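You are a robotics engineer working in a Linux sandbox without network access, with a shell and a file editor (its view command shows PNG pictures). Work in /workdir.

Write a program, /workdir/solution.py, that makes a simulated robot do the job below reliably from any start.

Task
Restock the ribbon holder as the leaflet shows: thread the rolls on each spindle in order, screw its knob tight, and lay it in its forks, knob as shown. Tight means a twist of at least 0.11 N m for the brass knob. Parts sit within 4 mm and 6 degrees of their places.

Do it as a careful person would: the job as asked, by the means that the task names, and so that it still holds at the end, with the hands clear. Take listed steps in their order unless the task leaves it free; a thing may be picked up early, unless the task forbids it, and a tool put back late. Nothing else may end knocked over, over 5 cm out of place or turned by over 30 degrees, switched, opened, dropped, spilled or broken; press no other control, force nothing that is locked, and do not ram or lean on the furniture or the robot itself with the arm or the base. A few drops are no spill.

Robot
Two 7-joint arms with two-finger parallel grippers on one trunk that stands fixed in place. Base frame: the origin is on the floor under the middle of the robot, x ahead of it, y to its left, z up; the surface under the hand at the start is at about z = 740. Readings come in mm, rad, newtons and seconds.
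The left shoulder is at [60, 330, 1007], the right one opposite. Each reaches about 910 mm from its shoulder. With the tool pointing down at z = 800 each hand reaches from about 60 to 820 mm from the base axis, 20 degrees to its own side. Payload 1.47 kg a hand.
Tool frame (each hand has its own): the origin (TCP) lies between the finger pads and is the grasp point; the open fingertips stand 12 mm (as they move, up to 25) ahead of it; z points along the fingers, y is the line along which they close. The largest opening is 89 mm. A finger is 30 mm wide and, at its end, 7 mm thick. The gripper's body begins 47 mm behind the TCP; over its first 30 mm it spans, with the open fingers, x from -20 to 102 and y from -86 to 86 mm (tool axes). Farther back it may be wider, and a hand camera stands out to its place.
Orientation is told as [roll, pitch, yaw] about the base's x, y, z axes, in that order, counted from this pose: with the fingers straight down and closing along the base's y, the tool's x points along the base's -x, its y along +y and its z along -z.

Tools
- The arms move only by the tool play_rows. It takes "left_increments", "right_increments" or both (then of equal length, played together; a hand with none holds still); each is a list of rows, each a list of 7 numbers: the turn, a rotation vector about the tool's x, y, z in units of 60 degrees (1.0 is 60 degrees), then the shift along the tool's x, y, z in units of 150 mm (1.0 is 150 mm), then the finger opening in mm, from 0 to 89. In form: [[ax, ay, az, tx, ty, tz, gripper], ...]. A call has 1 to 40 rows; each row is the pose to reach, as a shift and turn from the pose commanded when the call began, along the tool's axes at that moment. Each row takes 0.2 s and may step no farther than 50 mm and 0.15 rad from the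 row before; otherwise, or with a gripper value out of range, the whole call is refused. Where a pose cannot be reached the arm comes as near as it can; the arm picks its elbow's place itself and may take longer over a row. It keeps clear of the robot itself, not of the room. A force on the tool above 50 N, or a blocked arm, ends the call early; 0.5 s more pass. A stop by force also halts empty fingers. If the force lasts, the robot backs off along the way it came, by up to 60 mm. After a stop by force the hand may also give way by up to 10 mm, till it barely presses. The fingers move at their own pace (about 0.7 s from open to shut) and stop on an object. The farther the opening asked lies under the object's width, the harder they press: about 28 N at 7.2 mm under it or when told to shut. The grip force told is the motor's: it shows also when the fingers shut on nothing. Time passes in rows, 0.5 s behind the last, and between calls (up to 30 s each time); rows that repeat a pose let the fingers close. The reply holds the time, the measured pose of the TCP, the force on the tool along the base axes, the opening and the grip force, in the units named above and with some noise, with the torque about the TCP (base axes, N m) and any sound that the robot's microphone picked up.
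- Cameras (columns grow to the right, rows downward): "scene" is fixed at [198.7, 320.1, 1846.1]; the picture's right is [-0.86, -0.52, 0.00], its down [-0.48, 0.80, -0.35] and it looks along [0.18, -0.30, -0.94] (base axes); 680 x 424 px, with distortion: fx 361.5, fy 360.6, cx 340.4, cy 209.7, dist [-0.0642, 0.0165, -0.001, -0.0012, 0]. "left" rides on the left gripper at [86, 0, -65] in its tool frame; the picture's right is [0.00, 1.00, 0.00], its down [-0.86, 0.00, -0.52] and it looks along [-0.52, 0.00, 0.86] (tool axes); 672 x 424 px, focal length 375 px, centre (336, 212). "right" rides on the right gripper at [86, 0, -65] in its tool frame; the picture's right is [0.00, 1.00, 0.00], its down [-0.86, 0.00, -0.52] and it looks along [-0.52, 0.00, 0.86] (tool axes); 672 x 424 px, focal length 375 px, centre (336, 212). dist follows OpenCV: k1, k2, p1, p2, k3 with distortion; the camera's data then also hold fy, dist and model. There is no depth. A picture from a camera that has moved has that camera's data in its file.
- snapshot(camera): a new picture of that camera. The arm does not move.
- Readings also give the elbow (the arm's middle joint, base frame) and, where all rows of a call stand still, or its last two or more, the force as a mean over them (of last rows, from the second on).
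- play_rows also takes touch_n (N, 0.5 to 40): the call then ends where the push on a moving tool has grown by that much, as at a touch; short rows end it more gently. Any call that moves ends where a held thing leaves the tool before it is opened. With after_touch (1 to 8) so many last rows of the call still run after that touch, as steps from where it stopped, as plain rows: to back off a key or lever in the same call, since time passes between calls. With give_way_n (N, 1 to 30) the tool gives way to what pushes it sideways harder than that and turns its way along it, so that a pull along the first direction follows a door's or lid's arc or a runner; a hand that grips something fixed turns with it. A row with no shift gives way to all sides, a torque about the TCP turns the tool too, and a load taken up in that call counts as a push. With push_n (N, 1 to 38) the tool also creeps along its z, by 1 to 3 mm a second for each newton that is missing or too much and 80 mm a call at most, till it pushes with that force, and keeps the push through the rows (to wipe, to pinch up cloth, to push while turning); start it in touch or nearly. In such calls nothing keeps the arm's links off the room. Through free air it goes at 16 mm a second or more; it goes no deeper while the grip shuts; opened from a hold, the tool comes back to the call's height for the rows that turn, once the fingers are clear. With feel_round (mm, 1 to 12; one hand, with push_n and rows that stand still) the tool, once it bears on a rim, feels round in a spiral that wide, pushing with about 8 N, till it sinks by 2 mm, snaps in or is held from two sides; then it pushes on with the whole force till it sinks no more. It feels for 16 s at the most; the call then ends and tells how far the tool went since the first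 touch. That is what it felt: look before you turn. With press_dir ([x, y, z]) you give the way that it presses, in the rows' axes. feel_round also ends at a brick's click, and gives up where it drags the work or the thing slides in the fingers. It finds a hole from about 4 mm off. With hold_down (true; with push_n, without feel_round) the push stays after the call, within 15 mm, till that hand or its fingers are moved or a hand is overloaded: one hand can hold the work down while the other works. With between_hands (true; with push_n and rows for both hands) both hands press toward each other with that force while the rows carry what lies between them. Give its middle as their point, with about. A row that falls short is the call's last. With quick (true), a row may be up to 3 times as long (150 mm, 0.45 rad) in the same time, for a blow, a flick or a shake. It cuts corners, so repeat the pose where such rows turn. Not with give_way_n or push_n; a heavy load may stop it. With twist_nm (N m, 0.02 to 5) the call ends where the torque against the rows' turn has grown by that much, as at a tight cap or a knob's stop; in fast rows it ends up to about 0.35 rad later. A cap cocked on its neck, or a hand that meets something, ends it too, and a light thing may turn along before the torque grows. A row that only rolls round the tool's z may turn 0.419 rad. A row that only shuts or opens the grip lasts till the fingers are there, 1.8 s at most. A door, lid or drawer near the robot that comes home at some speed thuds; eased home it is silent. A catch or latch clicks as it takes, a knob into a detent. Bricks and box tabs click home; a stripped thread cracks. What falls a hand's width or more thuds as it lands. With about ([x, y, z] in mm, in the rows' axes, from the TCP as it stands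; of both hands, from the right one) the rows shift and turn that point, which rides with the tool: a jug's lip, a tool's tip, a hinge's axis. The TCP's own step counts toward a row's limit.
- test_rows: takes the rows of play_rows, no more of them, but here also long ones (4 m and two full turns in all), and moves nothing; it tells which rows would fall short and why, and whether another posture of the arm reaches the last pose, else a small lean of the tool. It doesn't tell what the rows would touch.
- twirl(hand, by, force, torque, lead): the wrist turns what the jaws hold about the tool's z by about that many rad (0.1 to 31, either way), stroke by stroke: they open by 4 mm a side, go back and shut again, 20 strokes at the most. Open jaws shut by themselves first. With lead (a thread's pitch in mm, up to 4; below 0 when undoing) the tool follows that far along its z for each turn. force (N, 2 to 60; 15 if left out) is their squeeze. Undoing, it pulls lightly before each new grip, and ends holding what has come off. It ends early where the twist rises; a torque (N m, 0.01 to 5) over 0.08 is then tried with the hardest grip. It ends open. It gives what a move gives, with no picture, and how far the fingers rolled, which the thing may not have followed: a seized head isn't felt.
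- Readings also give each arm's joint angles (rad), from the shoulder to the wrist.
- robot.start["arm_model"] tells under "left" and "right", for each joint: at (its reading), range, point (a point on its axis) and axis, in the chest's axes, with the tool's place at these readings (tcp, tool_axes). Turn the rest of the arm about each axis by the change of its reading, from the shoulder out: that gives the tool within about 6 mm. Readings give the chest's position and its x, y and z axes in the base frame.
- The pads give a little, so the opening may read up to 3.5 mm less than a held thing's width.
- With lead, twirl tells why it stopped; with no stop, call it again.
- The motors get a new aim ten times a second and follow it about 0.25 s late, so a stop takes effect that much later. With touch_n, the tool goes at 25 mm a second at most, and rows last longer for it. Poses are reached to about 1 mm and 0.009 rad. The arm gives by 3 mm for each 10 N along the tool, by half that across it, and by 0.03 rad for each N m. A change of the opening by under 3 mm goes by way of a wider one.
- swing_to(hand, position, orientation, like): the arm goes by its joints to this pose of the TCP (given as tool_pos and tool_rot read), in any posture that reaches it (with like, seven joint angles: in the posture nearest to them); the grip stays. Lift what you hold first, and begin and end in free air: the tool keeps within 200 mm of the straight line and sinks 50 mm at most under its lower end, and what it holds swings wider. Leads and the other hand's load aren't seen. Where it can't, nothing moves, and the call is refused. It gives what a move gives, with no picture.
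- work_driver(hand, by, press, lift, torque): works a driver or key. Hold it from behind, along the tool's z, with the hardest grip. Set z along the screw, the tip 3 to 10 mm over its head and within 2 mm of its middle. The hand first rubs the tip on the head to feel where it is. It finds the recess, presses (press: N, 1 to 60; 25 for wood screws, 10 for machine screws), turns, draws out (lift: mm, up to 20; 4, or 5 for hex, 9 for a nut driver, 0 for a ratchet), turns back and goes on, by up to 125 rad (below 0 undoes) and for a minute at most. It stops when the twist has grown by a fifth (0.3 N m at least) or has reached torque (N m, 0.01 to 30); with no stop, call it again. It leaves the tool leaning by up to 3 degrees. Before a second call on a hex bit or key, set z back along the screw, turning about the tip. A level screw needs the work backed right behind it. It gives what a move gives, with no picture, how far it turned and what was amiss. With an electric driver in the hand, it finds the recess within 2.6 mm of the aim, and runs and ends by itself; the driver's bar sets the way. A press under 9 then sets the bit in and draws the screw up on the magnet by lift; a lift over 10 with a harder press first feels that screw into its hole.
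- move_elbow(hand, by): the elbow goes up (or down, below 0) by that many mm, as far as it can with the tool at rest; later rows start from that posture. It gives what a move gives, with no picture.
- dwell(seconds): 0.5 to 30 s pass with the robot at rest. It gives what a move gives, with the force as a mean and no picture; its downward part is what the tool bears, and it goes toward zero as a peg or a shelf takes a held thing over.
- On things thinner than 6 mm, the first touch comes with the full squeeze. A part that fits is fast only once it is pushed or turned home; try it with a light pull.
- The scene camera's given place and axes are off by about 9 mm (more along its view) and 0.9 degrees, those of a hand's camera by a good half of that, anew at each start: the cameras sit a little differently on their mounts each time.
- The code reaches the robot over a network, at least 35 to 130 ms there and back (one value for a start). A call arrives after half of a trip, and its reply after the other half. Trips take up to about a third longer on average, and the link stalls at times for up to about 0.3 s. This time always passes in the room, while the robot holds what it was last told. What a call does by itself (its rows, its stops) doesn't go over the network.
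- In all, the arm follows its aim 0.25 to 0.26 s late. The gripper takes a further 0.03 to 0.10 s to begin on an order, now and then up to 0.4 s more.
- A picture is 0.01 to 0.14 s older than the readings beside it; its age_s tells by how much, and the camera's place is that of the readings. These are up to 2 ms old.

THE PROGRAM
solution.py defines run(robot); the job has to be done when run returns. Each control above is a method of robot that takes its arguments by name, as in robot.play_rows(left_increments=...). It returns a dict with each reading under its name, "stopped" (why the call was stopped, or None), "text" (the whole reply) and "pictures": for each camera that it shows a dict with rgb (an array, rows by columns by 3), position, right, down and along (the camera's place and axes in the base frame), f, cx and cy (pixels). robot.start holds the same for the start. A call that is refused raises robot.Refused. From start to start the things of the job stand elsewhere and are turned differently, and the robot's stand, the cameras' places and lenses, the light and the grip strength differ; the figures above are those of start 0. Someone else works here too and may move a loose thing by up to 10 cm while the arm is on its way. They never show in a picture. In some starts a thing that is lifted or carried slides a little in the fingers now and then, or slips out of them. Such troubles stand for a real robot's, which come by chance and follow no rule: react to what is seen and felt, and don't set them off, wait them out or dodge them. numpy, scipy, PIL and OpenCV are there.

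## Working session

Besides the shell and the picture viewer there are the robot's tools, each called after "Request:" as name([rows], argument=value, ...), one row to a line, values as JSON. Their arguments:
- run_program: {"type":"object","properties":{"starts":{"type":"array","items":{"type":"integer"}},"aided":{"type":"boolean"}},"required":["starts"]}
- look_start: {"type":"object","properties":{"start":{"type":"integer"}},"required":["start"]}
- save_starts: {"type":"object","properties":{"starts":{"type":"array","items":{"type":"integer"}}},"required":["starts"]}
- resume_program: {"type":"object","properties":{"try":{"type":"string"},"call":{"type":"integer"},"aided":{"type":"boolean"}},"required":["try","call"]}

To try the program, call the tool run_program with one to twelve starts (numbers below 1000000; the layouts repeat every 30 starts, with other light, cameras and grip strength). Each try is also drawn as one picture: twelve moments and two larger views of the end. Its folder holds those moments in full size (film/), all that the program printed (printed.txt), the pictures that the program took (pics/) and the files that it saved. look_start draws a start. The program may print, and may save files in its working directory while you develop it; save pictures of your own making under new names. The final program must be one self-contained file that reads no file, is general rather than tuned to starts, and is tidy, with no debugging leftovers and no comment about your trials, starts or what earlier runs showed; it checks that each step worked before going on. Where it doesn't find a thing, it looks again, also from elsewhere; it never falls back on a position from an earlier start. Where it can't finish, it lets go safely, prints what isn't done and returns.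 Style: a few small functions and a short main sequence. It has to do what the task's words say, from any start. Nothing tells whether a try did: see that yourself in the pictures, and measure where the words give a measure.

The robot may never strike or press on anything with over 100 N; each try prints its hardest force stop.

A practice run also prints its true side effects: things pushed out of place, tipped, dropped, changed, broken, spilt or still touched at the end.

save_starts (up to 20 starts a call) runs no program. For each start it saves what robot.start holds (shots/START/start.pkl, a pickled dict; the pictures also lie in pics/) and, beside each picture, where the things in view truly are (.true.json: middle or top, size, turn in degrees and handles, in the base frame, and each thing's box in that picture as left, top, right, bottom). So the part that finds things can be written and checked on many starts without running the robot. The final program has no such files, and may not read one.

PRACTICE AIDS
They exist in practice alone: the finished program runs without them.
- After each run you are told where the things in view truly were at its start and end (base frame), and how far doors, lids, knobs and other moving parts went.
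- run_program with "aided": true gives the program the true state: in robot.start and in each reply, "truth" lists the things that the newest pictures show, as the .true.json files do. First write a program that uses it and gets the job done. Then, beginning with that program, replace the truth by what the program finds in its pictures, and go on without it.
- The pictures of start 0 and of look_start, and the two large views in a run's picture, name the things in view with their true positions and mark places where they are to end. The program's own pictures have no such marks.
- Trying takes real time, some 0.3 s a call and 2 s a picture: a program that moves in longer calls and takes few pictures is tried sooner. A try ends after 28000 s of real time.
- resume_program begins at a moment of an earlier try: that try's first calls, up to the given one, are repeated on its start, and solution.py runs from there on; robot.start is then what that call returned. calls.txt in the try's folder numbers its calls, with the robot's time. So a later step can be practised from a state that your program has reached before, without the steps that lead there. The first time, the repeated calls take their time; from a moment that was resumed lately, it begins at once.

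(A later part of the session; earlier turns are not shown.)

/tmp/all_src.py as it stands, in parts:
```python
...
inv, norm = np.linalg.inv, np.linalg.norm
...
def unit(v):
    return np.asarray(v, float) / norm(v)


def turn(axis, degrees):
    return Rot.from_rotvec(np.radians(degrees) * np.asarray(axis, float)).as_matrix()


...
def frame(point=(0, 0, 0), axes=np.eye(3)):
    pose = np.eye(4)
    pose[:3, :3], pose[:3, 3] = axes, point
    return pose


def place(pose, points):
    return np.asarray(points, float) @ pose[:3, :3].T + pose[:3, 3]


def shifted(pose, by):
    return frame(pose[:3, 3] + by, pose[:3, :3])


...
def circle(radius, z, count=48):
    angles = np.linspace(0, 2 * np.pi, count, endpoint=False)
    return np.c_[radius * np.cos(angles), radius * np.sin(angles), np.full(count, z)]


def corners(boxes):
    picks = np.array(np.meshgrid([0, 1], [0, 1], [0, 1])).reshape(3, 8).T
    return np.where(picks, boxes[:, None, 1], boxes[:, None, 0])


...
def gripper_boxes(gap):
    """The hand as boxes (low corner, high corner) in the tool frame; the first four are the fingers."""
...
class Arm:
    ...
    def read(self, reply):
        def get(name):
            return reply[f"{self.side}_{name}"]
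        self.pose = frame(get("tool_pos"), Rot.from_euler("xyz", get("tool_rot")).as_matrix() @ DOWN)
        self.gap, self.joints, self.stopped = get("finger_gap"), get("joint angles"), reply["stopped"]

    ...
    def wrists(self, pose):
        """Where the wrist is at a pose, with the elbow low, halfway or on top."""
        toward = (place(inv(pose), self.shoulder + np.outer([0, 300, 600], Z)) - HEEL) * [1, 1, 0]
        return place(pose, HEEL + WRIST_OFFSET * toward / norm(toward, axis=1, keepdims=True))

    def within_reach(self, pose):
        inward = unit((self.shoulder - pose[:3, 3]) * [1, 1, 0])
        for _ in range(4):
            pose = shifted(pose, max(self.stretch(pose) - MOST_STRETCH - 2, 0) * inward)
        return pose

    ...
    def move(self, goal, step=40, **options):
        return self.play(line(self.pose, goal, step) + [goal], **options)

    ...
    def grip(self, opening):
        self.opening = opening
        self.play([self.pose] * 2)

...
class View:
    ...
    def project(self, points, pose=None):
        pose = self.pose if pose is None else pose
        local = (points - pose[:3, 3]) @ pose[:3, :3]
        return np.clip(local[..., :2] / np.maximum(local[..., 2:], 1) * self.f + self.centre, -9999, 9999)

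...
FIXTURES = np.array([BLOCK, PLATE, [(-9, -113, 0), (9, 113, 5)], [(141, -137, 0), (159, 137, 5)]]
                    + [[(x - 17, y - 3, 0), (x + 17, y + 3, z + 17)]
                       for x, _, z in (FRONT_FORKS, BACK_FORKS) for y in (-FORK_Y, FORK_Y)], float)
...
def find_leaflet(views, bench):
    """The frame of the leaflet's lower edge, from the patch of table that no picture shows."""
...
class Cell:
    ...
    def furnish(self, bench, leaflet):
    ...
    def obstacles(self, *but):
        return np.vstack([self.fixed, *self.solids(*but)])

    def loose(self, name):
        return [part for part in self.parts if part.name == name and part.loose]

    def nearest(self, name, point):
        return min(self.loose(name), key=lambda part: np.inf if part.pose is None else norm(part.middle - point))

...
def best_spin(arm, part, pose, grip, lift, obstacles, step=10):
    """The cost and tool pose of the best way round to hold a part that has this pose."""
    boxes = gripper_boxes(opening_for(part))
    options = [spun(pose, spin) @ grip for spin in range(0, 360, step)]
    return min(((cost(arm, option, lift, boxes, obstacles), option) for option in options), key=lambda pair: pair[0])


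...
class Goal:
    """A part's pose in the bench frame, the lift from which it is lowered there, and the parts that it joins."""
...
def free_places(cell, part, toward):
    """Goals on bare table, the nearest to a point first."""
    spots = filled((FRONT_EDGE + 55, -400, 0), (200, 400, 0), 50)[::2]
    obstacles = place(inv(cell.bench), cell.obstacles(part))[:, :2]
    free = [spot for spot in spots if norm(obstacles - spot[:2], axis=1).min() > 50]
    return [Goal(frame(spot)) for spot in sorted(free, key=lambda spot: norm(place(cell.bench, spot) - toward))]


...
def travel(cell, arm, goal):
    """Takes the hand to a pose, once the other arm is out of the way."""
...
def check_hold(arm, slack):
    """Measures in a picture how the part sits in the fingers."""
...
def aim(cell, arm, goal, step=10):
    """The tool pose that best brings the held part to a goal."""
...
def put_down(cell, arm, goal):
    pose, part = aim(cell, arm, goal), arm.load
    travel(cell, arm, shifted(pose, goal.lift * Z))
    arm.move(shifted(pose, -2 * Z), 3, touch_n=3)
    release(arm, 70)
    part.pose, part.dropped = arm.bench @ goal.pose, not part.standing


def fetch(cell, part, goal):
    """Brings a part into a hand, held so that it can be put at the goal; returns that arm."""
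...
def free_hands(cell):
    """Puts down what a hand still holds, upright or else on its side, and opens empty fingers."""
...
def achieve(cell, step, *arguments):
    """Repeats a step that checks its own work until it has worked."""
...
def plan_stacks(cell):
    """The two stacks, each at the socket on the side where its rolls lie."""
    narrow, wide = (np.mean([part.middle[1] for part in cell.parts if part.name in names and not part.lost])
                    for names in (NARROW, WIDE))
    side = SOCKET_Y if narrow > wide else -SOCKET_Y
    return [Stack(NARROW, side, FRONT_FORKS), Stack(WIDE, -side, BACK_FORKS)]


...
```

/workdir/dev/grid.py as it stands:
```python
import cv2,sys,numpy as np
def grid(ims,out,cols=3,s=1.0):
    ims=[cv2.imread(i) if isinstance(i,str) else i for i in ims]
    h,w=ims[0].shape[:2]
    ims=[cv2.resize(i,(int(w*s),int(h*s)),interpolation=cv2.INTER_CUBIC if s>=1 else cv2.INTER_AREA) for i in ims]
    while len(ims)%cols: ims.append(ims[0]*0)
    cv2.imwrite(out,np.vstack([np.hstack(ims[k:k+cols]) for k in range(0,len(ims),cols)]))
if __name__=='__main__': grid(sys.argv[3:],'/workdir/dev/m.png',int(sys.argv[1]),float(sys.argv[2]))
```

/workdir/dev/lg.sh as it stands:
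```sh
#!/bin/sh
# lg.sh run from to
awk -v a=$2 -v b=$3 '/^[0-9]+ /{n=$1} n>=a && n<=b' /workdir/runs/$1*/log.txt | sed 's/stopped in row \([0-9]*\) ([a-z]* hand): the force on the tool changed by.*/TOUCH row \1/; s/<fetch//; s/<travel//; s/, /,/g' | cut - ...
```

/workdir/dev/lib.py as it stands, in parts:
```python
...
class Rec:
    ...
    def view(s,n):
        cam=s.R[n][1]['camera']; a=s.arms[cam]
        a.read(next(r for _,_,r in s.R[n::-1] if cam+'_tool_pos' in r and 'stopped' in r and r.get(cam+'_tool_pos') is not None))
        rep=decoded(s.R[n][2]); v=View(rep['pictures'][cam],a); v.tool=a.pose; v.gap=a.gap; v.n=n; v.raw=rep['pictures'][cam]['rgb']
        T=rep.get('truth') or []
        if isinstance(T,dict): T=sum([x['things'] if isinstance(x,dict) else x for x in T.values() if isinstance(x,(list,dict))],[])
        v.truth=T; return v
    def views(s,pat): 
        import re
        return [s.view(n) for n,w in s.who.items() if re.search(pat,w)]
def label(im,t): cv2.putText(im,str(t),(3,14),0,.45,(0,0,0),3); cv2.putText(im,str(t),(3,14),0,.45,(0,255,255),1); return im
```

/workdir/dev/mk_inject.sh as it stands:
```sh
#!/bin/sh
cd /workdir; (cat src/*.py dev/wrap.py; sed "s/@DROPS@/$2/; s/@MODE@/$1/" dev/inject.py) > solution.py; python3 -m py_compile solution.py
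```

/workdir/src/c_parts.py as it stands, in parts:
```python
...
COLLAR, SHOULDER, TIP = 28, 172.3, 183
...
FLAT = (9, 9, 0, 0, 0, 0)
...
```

```bash
cd /workdir/dev; cat >> inject.py <<'E'
if '@MODE@' == 'plate':
    _rng = np.random.default_rng()
    def _drop(cell, part, goal, xs, up):
        arm = fetch(cell, part, goal)
        for _ in range(200):
            at = Goal(frame([_rng.uniform(*xs), _rng.uniform(-70, 70), up], turn(unit([*_rng.normal(size=2), 0]), _rng.uniform(10, 60))))
            if best_spin(arm, part, arm.bench @ at.pose, inv(arm.in_hand), 25, cell.obstacles())[0] < 30: break
        travel(cell, arm, aim(cell, arm, at))
        arm.load = None; part.pose, part.lost, part.dropped = arm.pose @ arm.in_hand, True, True
        arm.grip(part.width + 16); arm.move(arm.within_reach(shifted(arm.pose, 120 * Z)), 25); print('dropped', part.name)
    def _carry(cell, stack, knob):
        goal = Goal(stack.at(TIP - 3), 12, stack.parts)
        arm = fetch(cell, knob, goal)
        travel(cell, arm, arm.within_reach(shifted(aim(cell, arm, goal), 55 * Z)))
        check_hold(arm, FLAT)
        places = [g for g in free_places(cell, knob, place(cell.bench, [-60, 250 * arm.sign, 0]))]
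        put_down(cell, arm, next(g for g in places if best_spin(arm, knob, arm.bench @ g.pose, inv(arm.in_hand), 25, cell.obstacles())[0] < np.inf))
    def _try(cell, part, goal, xs, up, step, *a):
        try: achieve(cell, _drop, part, goal, xs, up); achieve(cell, step, *a); print('OK', part.name)
        except Unfinished as e: print('FAILED', e); free_hands(cell); part.loose = False
    def restock(cell):
        achieve(cell, survey)
        stacks = plan_stacks(cell)
        for stack in stacks: achieve(cell, check_socket, stack)
        s = stacks[0]
        if not s.parts: _try(cell, cell.nearest("spindle", place(cell.bench, s.socket)), Goal(s.at(0), 42), (0, 160), 45, seat_spindle, s)
        if not s.parts: return
        for name in s.names[:2]:
            _try(cell, cell.loose(name)[0], Goal(s.at(83), 110, s.parts), (110, 190), 30, thread_roll, s, name)
        for knob in cell.loose('knob')[:1]:
            _try(cell, knob, Goal(s.at(TIP - 3), 12, s.parts), (110, 190), 25, _carry, s, knob)
E
./mk_inject.sh plate ""
```

```text
(no output)
```

Request:
run_program(starts=[230,231,232,233,234,235], aided=true)

```text
start 230: the program ran to its end; ended at 221 s after 89 calls; force stops 0; side effects: none; picture: runs/034_start230/film.png
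truly, at the start (base frame, mm): silver spindle middle [619.0, 230.0, 831.0], turned 179.0 degrees; narrow ribbon roll middle [582.0, 434.0, 750.0], turned 171.0 degrees; narrow ribbon roll middle [555.0, 522.0, 750.0], turned 152.0 degrees; narrow ribbon roll middle [605.0, 306.0, 750.0], turned -89.0 degrees; narrow ribbon roll middle [709.0, 590.0, 750.0], turned -99.0 degrees; narrow ribbon roll middle [713.0, 400.0, 750.0], turned 144.0 degrees; narrow ribbon roll middle [702.0, 306.0, 750.0], turned 24.0 degrees; narrow ribbon roll middle [478.0, 419.0, 750.0], turned 97.0 degrees; silver spindle middle [476.0, 9.0, 831.0], turned 90.0 degrees; wide ribbon roll middle [756.0, -255.0, 754.0], turned -48.0 degrees; wide ribbon roll middle [578.0, -54.0, 754.0], turned -30.0 degrees; wide ribbon roll middle [778.0, -86.0, 754.0], turned 116.0 degrees; wide ribbon roll middle [573.0, -160.0, 754.0], turned -104.0 degrees; wide ribbon roll middle [474.0, -151.0, 754.0], turned 89.0 degrees; brass knob middle [617.0, 127.0, 756.0], turned 33.0 degrees; brass knob middle [570.0, -277.0, 756.0], turned 44.0 degrees
truly, at the end (base frame, mm): silver spindle middle [549.0, -25.0, 753.0], turned 119.0 degrees; narrow ribbon roll middle [582.0, 434.0, 750.0], turned 171.0 degrees; narrow ribbon roll middle [555.0, 522.0, 750.0], turned 152.0 degrees; narrow ribbon roll middle [605.0, 306.0, 750.0], turned -89.0 degrees; narrow ribbon roll middle [709.0, 590.0, 750.0], turned -99.0 degrees; narrow ribbon roll middle [713.0, 400.0, 750.0], turned 144.0 degrees; narrow ribbon roll middle [702.0, 306.0, 750.0], turned 24.0 degrees; narrow ribbon roll middle [478.0, 419.0, 750.0], turned 97.0 degrees; silver spindle middle [476.0, 9.0, 831.0], turned 90.0 degrees; wide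 ribbon roll middle [756.0, -255.0, 754.0], turned -48.0 degrees; wide ribbon roll middle [578.0, -55.0, 754.0], turned -30.0 degrees; wide ribbon roll middle [778.0, -86.0, 754.0], turned 116.0 degrees; wide ribbon roll middle [573.0, -160.0, 754.0], turned -104.0 degrees; wide ribbon roll middle [474.0, -151.0, 754.0], turned 89.0 degrees; brass knob middle [617.0, 127.0, 756.0], turned 33.0 degrees; brass knob middle [570.0, -277.0, 756.0], turned 44.0 degrees
[45 t115] dropped spindle
[55 t128] seat_spindle: no hand can get at the spindle
[69 t173] seat_spindle: there is no room round the spindle
[69 t173] seat_spindle: no hand can get at the spindle
[79 t197] seat_spindle: no hand can get at the spindle
[89 t221] seat_spindle: no hand can get at the spindle
[89 t221] FAILED seat_spindle failed again and again
end 89 220.9

start 231: the program ran to its end; ended at 492 s after 220 calls; force stops 0; side effects: none; picture: runs/034_start231/film.png
truly, at the start (base frame, mm): silver spindle middle [464.0, 282.0, 831.0], turned -165.0 degrees; narrow ribbon roll middle [416.0, 509.0, 750.0], turned 114.0 degrees; narrow ribbon roll middle [558.0, 379.0, 750.0], turned -4.0 degrees; narrow ribbon roll middle [369.0, 366.0, 750.0], turned -38.0 degrees; narrow ribbon roll middle [727.0, 534.0, 750.0], turned 13.0 degrees; narrow ribbon roll middle [634.0, 462.0, 750.0], turned 56.0 degrees; narrow ribbon roll middle [670.0, 267.0, 750.0], turned -154.0 degrees; narrow ribbon roll middle [485.0, 643.0, 750.0], turned 55.0 degrees; silver spindle middle [385.0, 140.0, 831.0], turned 162.0 degrees; wide ribbon roll middle [692.0, -229.0, 754.0], turned 161.0 degrees; wide ribbon roll middle [537.0, -219.0, 754.0], turned -113.0 degrees; wide ribbon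 roll middle [708.0, -118.0, 754.0], turned -126.0 degrees; wide ribbon roll middle [410.0, -222.0, 754.0], turned 179.0 degrees; wide ribbon roll middle [583.0, -99.0, 754.0], turned 41.0 degrees; brass knob middle [337.0, -93.0, 756.0], turned -34.0 degrees; brass knob middle [388.0, -25.0, 756.0], turned -87.0 degrees
truly, at the end (base frame, mm): silver spindle middle [464.0, 282.0, 831.0], turned -165.0 degrees; narrow ribbon roll middle [470.0, 174.0, 782.0], turned -166.0 degrees; narrow ribbon roll middle [470.0, 175.0, 801.0], turned 96.0 degrees; narrow ribbon roll middle [369.0, 366.0, 750.0], turned -38.0 degrees; narrow ribbon roll middle [727.0, 534.0, 750.0], turned 13.0 degrees; narrow ribbon roll middle [634.0, 462.0, 750.0], turned 56.0 degrees; narrow ribbon roll middle [670.0, 267.0, 750.0], turned -154.0 degrees; narrow ribbon roll middle [485.0, 643.0, 750.0], turned 55.0 degrees; silver spindle middle [470.0, 175.0, 835.0], turned -32.0 degrees; wide ribbon roll middle [692.0, -229.0, 754.0], turned 161.0 degrees; wide ribbon roll middle [537.0, -219.0, 754.0], turned -113.0 degrees; wide ribbon roll middle [708.0, -118.0, 754.0], turned -126.0 degrees; wide ribbon roll middle [410.0, -222.0, 754.0], turned 179.0 degrees; wide ribbon roll middle [583.0, -99.0, 754.0], turned 41.0 degrees; brass knob middle [337.0, -93.0, 756.0], turned -34.0 degrees; brass knob middle [455.0, 377.0, 756.0], turned -90.0 degrees
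[47 t121] dropped spindle
[93 t225] OK spindle
[115 t292] dropped red
[142 t339] OK red
[155 t380] dropped orange
[184 t432] OK orange
[198 t456] dropped knob
[220 t492] OK knob
end 220 491.8

start 232: the program ran to its end; ended at 598 s after 270 calls; force stops 0; side effects: none; picture: runs/034_start232/film.png
truly, at the start (base frame, mm): silver spindle middle [401.0, 280.0, 831.0], turned 117.0 degrees; narrow ribbon roll middle [604.0, 436.0, 750.0], turned 141.0 degrees; narrow ribbon roll middle [842.0, 481.0, 750.0], turned -149.0 degrees; narrow ribbon roll middle [607.0, 559.0, 750.0], turned 31.0 degrees; narrow ribbon roll middle [464.0, 364.0, 750.0], turned 95.0 degrees; narrow ribbon roll middle [716.0, 311.0, 750.0], turned -111.0 degrees; narrow ribbon roll middle [434.0, 123.0, 750.0], turned -164.0 degrees; narrow ribbon roll middle [443.0, 445.0, 750.0], turned 160.0 degrees; silver spindle middle [550.0, 349.0, 831.0], turned -79.0 degrees; wide ribbon roll middle [557.0, -8.0, 754.0], turned -34.0 degrees; wide ribbon roll middle [450.0, -127.0, 754.0], turned 42.0 degrees; wide ribbon roll middle [723.0, -52.0, 754.0], turned -34.0 degrees; wide ribbon roll middle [738.0, -210.0, 754.0], turned -180.0 degrees; wide ribbon roll middle [447.0, -236.0, 754.0], turned -120.0 degrees; brass knob middle [444.0, 43.0, 756.0], turned -54.0 degrees; brass knob middle [536.0, -89.0, 756.0], turned -19.0 degrees
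truly, at the end (base frame, mm): silver spindle middle [401.0, 280.0, 831.0], turned 117.0 degrees; narrow ribbon roll middle [521.0, 224.0, 782.0], turned -133.0 degrees; narrow ribbon roll middle [521.0, 225.0, 801.0], turned 147.0 degrees; narrow ribbon roll middle [607.0, 559.0, 750.0], turned 31.0 degrees; narrow ribbon roll middle [464.0, 364.0, 750.0], turned 95.0 degrees; narrow ribbon roll middle [716.0, 311.0, 750.0], turned -111.0 degrees; narrow ribbon roll middle [434.0, 123.0, 750.0], turned -164.0 degrees; narrow ribbon roll middle [443.0, 445.0, 750.0], turned 160.0 degrees; silver spindle middle [520.0, 225.0, 835.0], turned -91.0 degrees; wide ribbon roll middle [557.0, -8.0, 754.0], turned -34.0 degrees; wide ribbon roll middle [450.0, -127.0, 754.0], turned 42.0 degrees; wide ribbon roll middle [723.0, -52.0, 754.0], turned -34.0 degrees; wide ribbon roll middle [738.0, -210.0, 754.0], turned -180.0 degrees; wide ribbon roll middle [447.0, -236.0, 754.0], turned -120.0 degrees; brass knob middle [444.0, 43.0, 756.0], turned -54.0 degrees; brass knob middle [547.0, 428.0, 756.0], turned 150.0 degrees
[49 t130] dropped spindle
[123 t304] OK spindle
[132 t327] dropped red
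[157 t375] OK red
[166 t397] dropped orange
[193 t447] OK orange
[207 t471] dropped knob
[248 t560] _carry: the fingers met something over the knob
[270 t598] OK knob
end 270 597.6

start 233: the program ran to its end; ended at 611 s after 273 calls; force stops 0; side effects: none; picture: runs/034_start233/film.png
truly, at the start (base frame, mm): silver spindle middle [587.0, -19.0, 831.0], turned 84.0 degrees; narrow ribbon roll middle [577.0, 708.0, 750.0], turned 92.0 degrees; narrow ribbon roll middle [827.0, 363.0, 750.0], turned -68.0 degrees; narrow ribbon roll middle [438.0, 628.0, 750.0], turned 55.0 degrees; narrow ribbon roll middle [601.0, 547.0, 750.0], turned 178.0 degrees; narrow ribbon roll middle [776.0, 475.0, 750.0], turned 58.0 degrees; narrow ribbon roll middle [550.0, 385.0, 750.0], turned 156.0 degrees; narrow ribbon roll middle [509.0, 508.0, 750.0], turned -72.0 degrees; silver spindle middle [392.0, 379.0, 831.0], turned 61.0 degrees; wide ribbon roll middle [718.0, -7.0, 754.0], turned 61.0 degrees; wide ribbon roll middle [545.0, -162.0, 754.0], turned 91.0 degrees; wide ribbon roll middle [714.0, -113.0, 754.0], turned -9.0 degrees; wide ribbon roll middle [501.0, -67.0, 754.0], turned -20.0 degrees; wide ribbon roll middle [406.0, -38.0, 754.0], turned 165.0 degrees; brass knob middle [440.0, 86.0, 756.0], turned 99.0 degrees; brass knob middle [427.0, 206.0, 756.0], turned 54.0 degrees
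truly, at the end (base frame, mm): silver spindle middle [587.0, -19.0, 831.0], turned 84.0 degrees; narrow ribbon roll middle [701.0, 168.0, 758.0], turned 162.0 degrees; narrow ribbon roll middle [522.0, 224.0, 782.0], turned -112.0 degrees; narrow ribbon roll middle [438.0, 628.0, 750.0], turned 55.0 degrees; narrow ribbon roll middle [601.0, 547.0, 750.0], turned 178.0 degrees; narrow ribbon roll middle [776.0, 475.0, 750.0], turned 58.0 degrees; narrow ribbon roll middle [550.0, 385.0, 750.0], turned 156.0 degrees; narrow ribbon roll middle [509.0, 508.0, 750.0], turned -72.0 degrees; silver spindle middle [520.0, 225.0, 835.0], turned 90.0 degrees; wide ribbon roll middle [718.0, -7.0, 754.0], turned 61.0 degrees; wide ribbon roll middle [545.0, -162.0, 754.0], turned 91.0 degrees; wide ribbon roll middle [714.0, -113.0, 754.0], turned -9.0 degrees; wide ribbon roll middle [501.0, -67.0, 754.0], turned -20.0 degrees; wide ribbon roll middle [406.0, -38.0, 754.0], turned 165.0 degrees; brass knob middle [459.0, 430.0, 756.0], turned 165.0 degrees; brass knob middle [427.0, 206.0, 756.0], turned 54.0 degrees
[47 t127] dropped spindle
[91 t226] OK spindle
[100 t252] dropped red
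[119 t292] thread_roll: the fingers did not close on the red
[130 t314] thread_roll: the fingers met something over the red
[141 t337] thread_roll: the fingers met something over the red
[152 t360] thread_roll: the fingers met something over the red
[163 t383] thread_roll: the fingers met something over the red
[163 t383] FAILED thread_roll failed again and again
[172 t406] dropped orange
[204 t457] thread_roll: the orange roll does not go on the spindle
[221 t491] OK orange
[236 t527] dropped knob
[273 t611] OK knob
end 273 611.1

start 234: the program ran to its end; ended at 532 s after 238 calls; force stops 0; side effects: none; picture: runs/034_start234/film.png
truly, at the start (base frame, mm): silver spindle middle [708.0, 456.0, 831.0], turned -91.0 degrees; narrow ribbon roll middle [795.0, 565.0, 750.0], turned 129.0 degrees; narrow ribbon roll middle [421.0, 483.0, 750.0], turned 121.0 degrees; narrow ribbon roll middle [522.0, 518.0, 750.0], turned 89.0 degrees; narrow ribbon roll middle [413.0, 362.0, 750.0], turned 167.0 degrees; narrow ribbon roll middle [494.0, 396.0, 750.0], turned 164.0 degrees; narrow ribbon roll middle [590.0, 321.0, 750.0], turned 171.0 degrees; narrow ribbon roll middle [600.0, 557.0, 750.0], turned 64.0 degrees; silver spindle middle [782.0, -7.0, 831.0], turned -121.0 degrees; wide ribbon roll middle [406.0, 128.0, 754.0], turned -64.0 degrees; wide ribbon roll middle [819.0, -113.0, 754.0], turned -168.0 degrees; wide ribbon roll middle [411.0, -14.0, 754.0], turned 3.0 degrees; wide ribbon roll middle [511.0, -14.0, 754.0], turned -123.0 degrees; wide ribbon roll middle [610.0, -68.0, 754.0], turned 117.0 degrees; brass knob middle [746.0, 384.0, 756.0], turned 98.0 degrees; brass knob middle [502.0, -114.0, 756.0], turned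 -177.0 degrees
truly, at the end (base frame, mm): silver spindle middle [520.0, 225.0, 835.0], turned 29.0 degrees; narrow ribbon roll middle [519.0, 224.0, 782.0], turned 168.0 degrees; narrow ribbon roll middle [519.0, 226.0, 801.0], turned -122.0 degrees; narrow ribbon roll middle [522.0, 518.0, 750.0], turned 89.0 degrees; narrow ribbon roll middle [413.0, 362.0, 750.0], turned 167.0 degrees; narrow ribbon roll middle [494.0, 396.0, 750.0], turned 164.0 degrees; narrow ribbon roll middle [590.0, 321.0, 750.0], turned 171.0 degrees; narrow ribbon roll middle [600.0, 557.0, 750.0], turned 64.0 degrees; silver spindle middle [782.0, -7.0, 831.0], turned -121.0 degrees; wide ribbon roll middle [406.0, 128.0, 754.0], turned -64.0 degrees; wide ribbon roll middle [819.0, -113.0, 754.0], turned -168.0 degrees; wide ribbon roll middle [411.0, -14.0, 754.0], turned 3.0 degrees; wide ribbon roll middle [511.0, -14.0, 754.0], turned -123.0 degrees; wide ribbon roll middle [610.0, -68.0, 754.0], turned 117.0 degrees; brass knob middle [746.0, 384.0, 756.0], turned 98.0 degrees; brass knob middle [614.0, 119.0, 764.0], turned 175.0 degrees
[47 t129] dropped spindle
[122 t301] OK spindle
[132 t327] dropped red
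[158 t375] OK red
[168 t402] dropped orange
[192 t445] OK orange
[205 t468] dropped knob
[238 t532] FAILED the knob is nowhere to be seen
end 238 531.5

start 235: the program ran to its end; ended at 517 s after 225 calls; force stops 0; side effects: none; picture: runs/034_start235/film.png
truly, at the start (base frame, mm): silver spindle middle [473.0, 172.0, 831.0], turned -123.0 degrees; narrow ribbon roll middle [620.0, 211.0, 750.0], turned 131.0 degrees; narrow ribbon roll middle [327.0, 526.0, 750.0], turned 69.0 degrees; narrow ribbon roll middle [536.0, 357.0, 750.0], turned -32.0 degrees; narrow ribbon roll middle [493.0, 536.0, 750.0], turned 95.0 degrees; narrow ribbon roll middle [401.0, 328.0, 750.0], turned -26.0 degrees; narrow ribbon roll middle [426.0, 438.0, 750.0], turned 85.0 degrees; narrow ribbon roll middle [744.0, 329.0, 750.0], turned -169.0 degrees; silver spindle middle [420.0, -111.0, 831.0], turned 170.0 degrees; wide ribbon roll middle [442.0, -394.0, 754.0], turned -61.0 degrees; wide ribbon roll middle [362.0, 213.0, 754.0], turned -88.0 degrees; wide ribbon roll middle [533.0, -157.0, 754.0], turned -47.0 degrees; wide ribbon roll middle [319.0, -37.0, 754.0], turned 82.0 degrees; wide ribbon roll middle [395.0, -196.0, 754.0], turned 60.0 degrees; brass knob middle [309.0, 40.0, 756.0], turned -129.0 degrees; brass knob middle [307.0, -226.0, 756.0], turned 48.0 degrees
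truly, at the end (base frame, mm): silver spindle middle [489.0, -233.0, 831.0], turned -16.0 degrees; narrow ribbon roll middle [420.0, 125.0, 782.0], turned 161.0 degrees; narrow ribbon roll middle [420.0, 124.0, 801.0], turned -152.0 degrees; narrow ribbon roll middle [536.0, 357.0, 750.0], turned -32.0 degrees; narrow ribbon roll middle [493.0, 536.0, 750.0], turned 95.0 degrees; narrow ribbon roll middle [401.0, 328.0, 750.0], turned -26.0 degrees; narrow ribbon roll middle [426.0, 438.0, 750.0], turned 85.0 degrees; narrow ribbon roll middle [744.0, 329.0, 750.0], turned -169.0 degrees; silver spindle middle [420.0, 125.0, 835.0], turned 150.0 degrees; wide ribbon roll middle [442.0, -394.0, 754.0], turned -61.0 degrees; wide ribbon roll middle [362.0, 213.0, 754.0], turned -88.0 degrees; wide ribbon roll middle [533.0, -157.0, 754.0], turned -47.0 degrees; wide ribbon roll middle [319.0, -37.0, 754.0], turned 82.0 degrees; wide ribbon roll middle [395.0, -196.0, 754.0], turned 60.0 degrees; brass knob middle [309.0, 40.0, 756.0], turned -129.0 degrees; brass knob middle [512.0, 101.0, 764.0], turned 46.0 degrees
[47 t122] dropped spindle
[69 t189] seat_spindle: the right hand did not get where it was sent
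[98 t259] OK spindle
[107 t284] dropped red
[131 t326] OK red
[141 t353] dropped orange
[158 t384] thread_roll: the fingers did not close on the orange
[177 t421] OK orange
[190 t445] dropped knob
[225 t517] FAILED the knob is nowhere to be seen
end 225 517.1
```

```bash
cd /workdir; echo; dev/lg.sh 034_start233 100 141 170 | grep -v 'snapshot\|fly<look' | head -50; echo; dev/lg.sh 034_start230 45 69 170 | grep -v 'snapshot\|fly<look'; echo;  dev/lg.sh 034_start235 47 80 170 | grep -v 'snapshot\|fly<look'
```

```text
100 t252 l _play<move<_drop<_try 6 [623.4,202.7,912.8] F [-0.2,-0.7,-0.1] gap 67.5 q [1.7,1.6,-1.5,2.0,0.6,0.7,1.6] ez 1005 
!!! dropped red
101 t259 l _play<fly<straighten<look_from<look_at<look_round<thread_roll<_try 29 [445.8,226.2,1175.6] F [-0.6,-0.2,-0.1] gap 67.5 q [2.2,0.4,-2.3,1.6,0.3,1.7,-0.3] ez 129
102 t262 l swing<straighten<look_from<look_at<look_round<thread_roll<_try 0 [446.1,226.4,1177.1] F [-0.8,-0.3,1.3] gap 67.5 q [0.4,-0.2,-0.1,1.6,-0.0,1.7,0.0] ez 1302 
    shows red spindle False
    shows red spindle False
    locate red True (array([643.5,222.8,757.8]),array([0.,0.,1.]))
    plan_fetch red left tilt 35 polar [ 594.4  -11.  -229.1    0.6    0.1  101. ] stretch 563 stopover None
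    locate red True (array([644.6,220.7,757.8]),array([0.,0.,1.]))
115 t284 l _play<fly<reach_for<take<thread_roll<_try 6 [644.9,216.1,833.8] F [0.1,0.4,-0.6] gap 67.5 q [0.6,0.8,-0.3,1.4,-0.4,1.2,2.1] ez 1182 
116 t287 l _play<move<reach_for<take<thread_roll<_try 7 [644.7,214.2,777.6] F [0.2,1.2,-0.1] gap 67.5 q [0.6,0.9,-0.3,1.4,-0.4,1.2,2.2] ez 1157 
117 t289 l _play<grip<take<thread_roll<_try 2 [644.7,214.2,777.6] F [-0.3,-0.3,-0.1] gap 0.0 q [0.6,0.9,-0.3,1.4,-0.4,1.2,2.2] ez 1157 
118 t290 l _play<grip<take<thread_roll<_try 2 [644.7,214.2,777.6] F [-0.1,0.0,-0.1] gap 68.4 q [0.6,0.9,-0.3,1.4,-0.4,1.2,2.2] ez 1157 
119 t292 l _play<move<take<thread_roll<_try 5 [644.0,215.1,832.5] F [-0.5,0.2,-0.5] gap 68.4 q [0.6,0.8,-0.3,1.4,-0.4,1.2,2.1] ez 1180 
!!! thread_roll: the fingers did not close on the red
    locate red True (array([700.6,169. ,757.8]),array([0.,0.,1.]))
    plan_fetch red left tilt 25 polar [ 659.5  -13.7 -229.4   -0.4   -0.1  -76.3] stretch 567 stopover None
    locate red True (array([700. ,168.7,757.8]),array([0.,0.,1.]))
128 t311 l _play<fly<reach_for<take<thread_roll<_try 4 [700.2,172.7,833.3] F [-0.1,0.0,0.0] gap 68.4 q [0.1,0.8,-0.0,1.4,0.5,1.0,-1.8] ez 1184 
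129 t313 l _play<move<reach_for<take<thread_roll<_try 7 [700.5,172.1,803.1] F [-0.2,-0.1,0.0] gap 68.4 q [0.1,0.8,-0.0,1.4,0.6,1.0,-1.8] ez 1174 TOUCH row 5
130 t314 l _play<move<reach_for<take<thread_roll<_try 3 [700.2,172.9,832.2] F [-1.4,-0.2,-0.4] gap 68.4 q [0.1,0.8,-0.0,1.4,0.5,1.0,-1.7] ez 1183 
!!! thread_roll: the fingers met something over the red
    locate red True (array([699.1,170.2,757.8]),array([0.,0.,1.]))
    plan_fetch red left tilt 25 polar [ 657.8  -13.7 -229.4   -0.4   -0.1  -76.3] stretch 565 stopover None
    locate red True (array([699.8,168.6,757.8]),array([0.,0.,1.]))
139 t334 l _play<fly<reach_for<take<thread_roll<_try 4 [700.0,173.6,832.9] F [0.4,-0.4,0.4] gap 68.4 q [-0.0,0.8,0.2,1.4,0.4,1.0,-1.7] ez 1182 
140 t336 l _play<move<reach_for<take<thread_roll<_try 7 [700.4,172.9,802.9] F [-0.9,-0.5,0.3] gap 68.4 q [-0.0,0.8,0.2,1.4,0.4,0.9,-1.7] ez 1173 TOUCH row 5
141 t337 l _play<move<reach_for<take<thread_roll<_try 3 [699.0,174.3,833.0] F [0.3,-0.2,-0.4] gap 68.4 q [-0.0,0.8,0.2,1.4,0.4,1.0,-1.7] ez 1183 
!!! thread_roll: the fingers met something over the red

45 t115 l _play<move<_drop<_try 6 [572.0,-3.6,1012.5] F [0.2,-0.2,0.1] gap 30.4 q [0.5,0.4,0.4,1.5,-0.9,1.4,1.0] ez 1253 
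!!! dropped spindle
    stud_contrast 0.10
    locate spindle True (array([547.6,-23.7,753.3]),array([-0.9,-0.5,-0.1]))
!!! seat_spindle: no hand can get at the spindle
    stud_contrast 0.10
    locate spindle True (array([548.1,-22.9,753.3]),array([-0.9,-0.4,-0.1]))
    plan_fetch spindle left tilt 110 polar [ 586.6  -38.9 -238.6   -0.2    0.1   65.4] stretch 542 stopover [-105.   -23.5]
    locate spindle True (array([547.7,-24.2,753.1]),array([-0.9,-0.5,-0.1]))
!!! seat_spindle: there is no room round the spindle
!!! seat_spindle: no hand can get at the spindle

47 t122 l _play<move<_drop<_try 6 [468.8,72.8,1025.5] F [0.1,0.1,-0.3] gap 30.3 q [0.4,0.6,0.3,1.0,-0.2,2.1,0.1] ez 1213 
!!! dropped spindle
    stud_contrast 0.08
    locate spindle True (array([513.8, 43.4,764.8]),array([ 0.8,-0.6,-0.1]))
    plan_fetch spindle right tilt 90 polar [ 574.3   42.6 -217.4    0.2   -0.2  -78.6] stretch 446 stopover [-105.    70.6]
    locate spindle True (array([515.1, 43. ,764.8]),array([ 0.8,-0.6,-0.1]))
63 t170 r _play<fly<reach_for<take<seat_spindle<_try 14 [482.9,58.0,873.5] F [-0.5,0.4,0.2] gap 35.3 q [0.4,0.3,0.3,2.0,0.2,0.6,1.2] ez 1267 
64 t174 r _play<move<reach_for<take<seat_spindle<_try 10 [485.8,57.3,790.6] F [-0.6,0.2,-0.2] gap 35.3 q [0.5,0.5,0.3,2.0,0.2,0.4,1.1] ez 1239 
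65 t176 r _play<grip<take<seat_spindle<_try 2 [486.0,57.1,790.5] F [-0.1,0.9,1.3] gap 13.1 q [0.5,0.5,0.3,2.0,0.2,0.4,1.1] ez 1241 
66 t177 r _play<move<take<seat_spindle<_try 5 [486.3,57.5,815.3] F [0.2,0.0,-1.5] gap 13.1 q [0.4,0.4,0.3,2.0,0.2,0.5,1.1] ez 1252 
67 t181 r _play<fly<put_down<seat_spindle<_try 23 [360.3,126.6,923.0] F [0.1,-0.5,-1.5] gap 13.1 q [1.2,0.4,0.2,1.8,-1.1,1.4,2.3] ez 1250  right hand out of reach,approac
68 t188 r _play<fly<straighten<put_down<seat_spindle<_try 32 [445.2,-224.3,1176.7] F [0.1,-0.7,-1.7] gap 13.1 q [0.7,-0.2,-0.4,1.6,-0.1,1.7,0.1] ez 1302 
69 t189 r swing<straighten<put_down<seat_spindle<_try 0 [446.5,-226.9,1177.4] F [-1.2,-0.3,-0.6] gap 13.1 q [0.4,-0.2,-0.1,1.6,-0.0,1.7,0.0] ez 1304 
!!! seat_spindle: the right hand did not get where it was sent
70 t197 r _play<fly<put_down<free_hands<_try 37 [500.3,-255.8,820.2] F [-0.1,-0.7,-2.0] gap 13.1 q [-0.1,1.1,-0.2,1.4,1.0,2.2,-2.7] ez 1097 
71 t200 r _play<move<put_down<free_hands<_try 10 [501.1,-253.4,796.9] F [-0.8,0.3,0.3] gap 13.1 q [-0.1,1.1,-0.2,1.4,1.0,2.1,-2.7] ez 1082 TOUCH row 10
72 t201 r _play<grip<release<put_down<free_hands<_try 2 [501.1,-253.4,796.8] F [-1.3,0.7,-0.6] gap 53.6 q [-0.1,1.1,-0.2,1.4,1.0,2.1,-2.7] ez 1082 
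73 t203 r _play<move<release<put_down<free_hands<_try 4 [500.6,-251.2,865.7] F [0.1,1.1,-0.7] gap 53.6 q [-0.1,1.0,-0.2,1.5,1.0,2.2,-2.7] ez 1134 
    plan_fetch spindle left tilt 0 polar [ 569.6  -50.8 -122.     0.     0.    30.8] stretch 509 stopover None
    locate spindle True (array([ 420.3,-112.4, 831.5]),array([0.,0.,1.]))
    best_trace spindle [-0.   0.9  0.   0.   0.  19.9] 0.85 at [ 420.3 -111.5  740. ]
80 t225 l _play<fly<reach_for<take<seat_spindle<_try 5 [420.3,-112.5,970.8] F [-0.9,0.4,-0.2] gap 56.4 q [0.6,0.4,0.3,1.6,-0.1,1.2,0.6] ez 1261 
```

```bash
cd /workdir/dev; cat > f7.py <<'E'
from lib import *
ims=[]
for run,lo,k in (('034_start230',45,2),('034_start233',100,2),('034_start234',205,3),('034_start235',190,3),('034_start232',207,2)):
    r=Rec(run); ns=[n for n,w in r.who.items() if n>lo and 'seek' in w][:k]
    for n in ns:
        v=r.view(n); ims.append(label(v.raw[:,:,::-1].copy(),f'{run} {n}'))
    print(run,[(t['name'][:9],t['centre'],t['tilt']) for t in v.truth if t['tilt']>5 or 757<t['centre'][2]<775])
montage(ims,'m.png',3,0.75)
E
python3 f7.py
```

```text
034_start230 [('silver sp', [549.0, -25.0, 753.0], 95)]
034_start233 [('narrow ri', [645.0, 221.0, 758.0], 0)]
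034_start234 [('brass kno', [614.0, 119.0, 764.0], 0)]
034_start235 [('brass kno', [512.0, 101.0, 764.0], 180)]
034_start232 [('brass kno', [571.0, 137.0, 756.0], 90)]
```

View /workdir/dev/m.png

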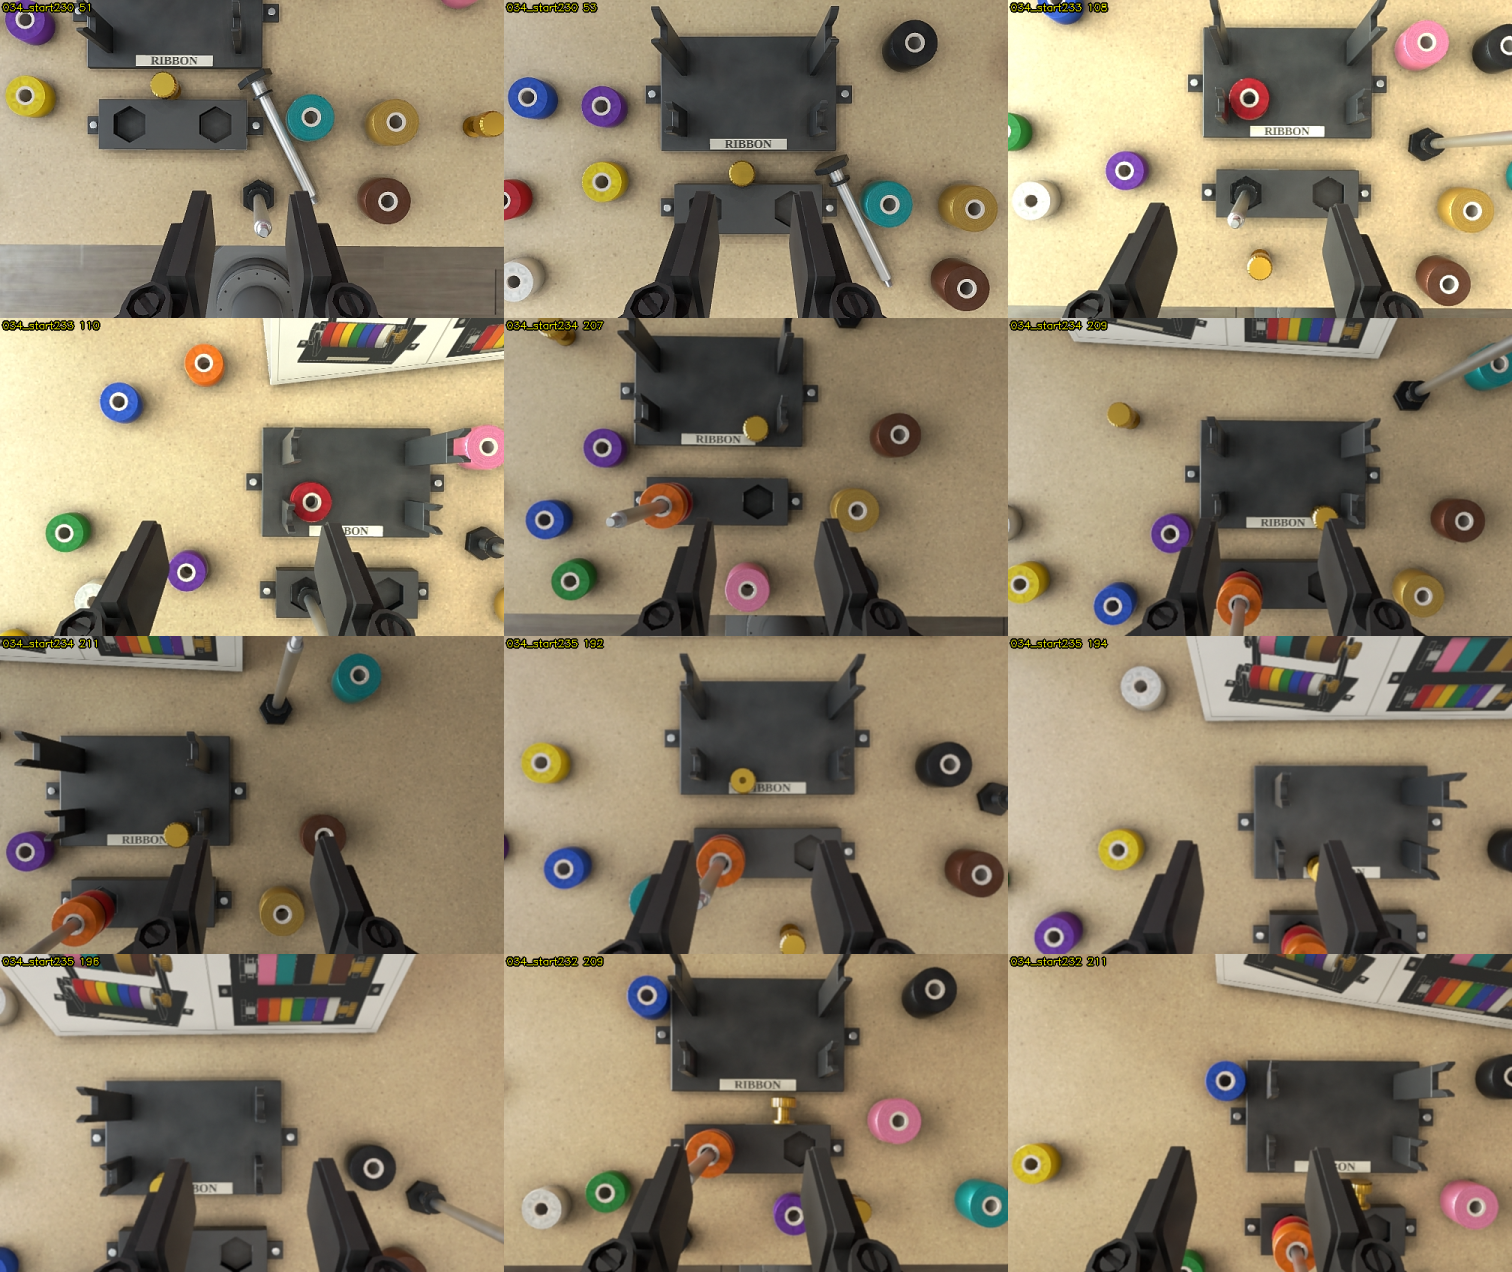

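```bash
cd /workdir/dev; cat > f8.py <<'E'
from lib import *
r=Rec('034_start233'); cell=r.cell; arm=r.arms['left']; B=arm.bench
cell.furnish(B,find_leaflet(r.views('survey')[1:11],B)); print(B[:3,3],cell.leaflet[:3,3],cell.leaflet[:3,0])
for n in 129,140:
    print(r.R[n][2]['text'][:420].replace('\n',' | ')); arm.read(r.R[n][2])
    loc=place(inv(arm.pose),cell.fixed); bx=gripper_boxes(68)
    d=norm(np.maximum(np.maximum(bx[:,0]-loc[:,None],loc[:,None]-bx[:,1]),0),axis=-1)
    for k in range(len(bx)): i=d[:,k].argmin(); print(k,'%.0f'%d[i,k],cell.fixed[i],loc[i])
    print(arm.wrists(arm.pose))
E
python3 f8.py
```

```text
[519.5 169.6 740. ] [831.5  61.7 740. ] [1.  0.1 0. ]
t: 313.1 | left_tool_pos: [700.5, 172.1, 803.1] | left_tool_rot: [-0.003, 0.435, 1.568] | left_force: [-0.2, -0.1, 0.0] | left_wrist_torque: [0.09, 0.04, -0.03] | left_finger_gap: 68.4 | left_finger_force: 0.1 | left_joint angles: [0.131, 0.805, -0.016, 1.396, 0.552, 0.96, -1.78] | left_elbow: [304.2, 299.4, 1174.0] | right_tool_pos: [229.5, -639.4, 1096.9] | right_tool_rot: [-0.007, 0.002, 2.274] | right_force: [-0.6, 0.7, 0.3] | right_wri
0 32 [658.3 175.  748. ] [-25.8  42.3  48.7]
1 48 [647.7 185.9 748. ] [-35.6  53.   44.1]
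2 32 [743.5 175.1 748. ] [-26.  -42.8  48.8]
3 45 [726.4 250.6 843.2] [-54.4 -25.9 -69.4]
4 30 [692.4 250.6 853.5] [-49.9   8.  -78.8]
5 21 [692.4 250.6 853.5] [-49.9   8.  -78.8]
6 45 [692.4 256.6 853.5] [-55.4   8.1 -81.3]
7 78 [692.5  88.6 853.5] [ 97.    7.8 -10.5]
8 49 [692.5  88.6 853.5] [ 97.    7.8 -10.5]
[[ 624.4  282.3 1024.1]
 [ 624.5  268.7 1030.4]
 [ 627.4  256.  1036.3]]
t: 336.1 | left_tool_pos: [700.4, 172.9, 802.9] | left_tool_rot: [-0.004, 0.435, 1.569] | left_force: [-0.9, -0.5, 0.3] | left_wrist_torque: [0.09, 0.04, 0.06] | left_finger_gap: 68.4 | left_finger_force: 0.0 | left_joint angles: [-0.023, 0.81, 0.195, 1.412, 0.37, 0.911, -1.688] | left_elbow: [306.4, 327.3, 1173.7] | right_tool_pos: [229.4, -639.4, 1096.9] | right_tool_rot: [-0.007, 0.002, 2.274] | right_force: [1.0, 0.8, 1.4] | right_wrist
0 31 [658.3 175.  748. ] [-25.   42.3  48.7]
1 47 [647.7 185.9 748. ] [-34.8  52.9  44.1]
2 32 [743.5 175.1 748. ] [-25.2 -42.9  49. ]
3 44 [726.4 250.6 843.2] [-53.6 -26.2 -69.2]
4 29 [692.4 250.6 853.5] [-49.1   7.8 -78.7]
5 20 [692.4 250.6 853.5] [-49.1   7.8 -78.7]
6 45 [692.4 256.6 853.5] [-54.6   7.8 -81.2]
7 78 [692.5  88.6 853.5] [ 97.8   7.7 -10.4]
8 50 [692.5  88.6 853.5] [ 97.8   7.7 -10.4]
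[[ 623.9  283.  1023.9]
 [ 624.1  269.4 1030.2]
 [ 627.   256.6 1036.1]]
```

```bash
cd /workdir; ls runs/034_start233/film; cd dev; cat > f9.py <<'E'
from lib import *
r=Rec('034_start233'); B=r.arms['left'].bench; ims=[]
for n in 125,127,110:
    if n not in r.who: continue
    v=r.view(n); im=cv2.resize(v.raw[:,:,::-1],None,fx=1.2,fy=1.2)
    for box in place(B,corners(FIXTURES[4:])):
        for q in v.project(box)*1.2: cv2.circle(im,tuple(int(x) for x in q),2,(0,255,0),-1)
    ims.append(label(im,n))
ims.append(cv2.resize(cv2.imread('/workdir/start0/pics/000_scene.png'),ims[0].shape[1::-1]))
montage(ims,'m.png',2,1)
E
python3 f9.py
```

```text
00_0s.png
01_33s.png
02_59s.png
03_96s.png
04_124s.png
05_178s.png
06_211s.png
07_266s.png
08_332s.png
09_428s.png
10_504s.png
11_611s.png
```

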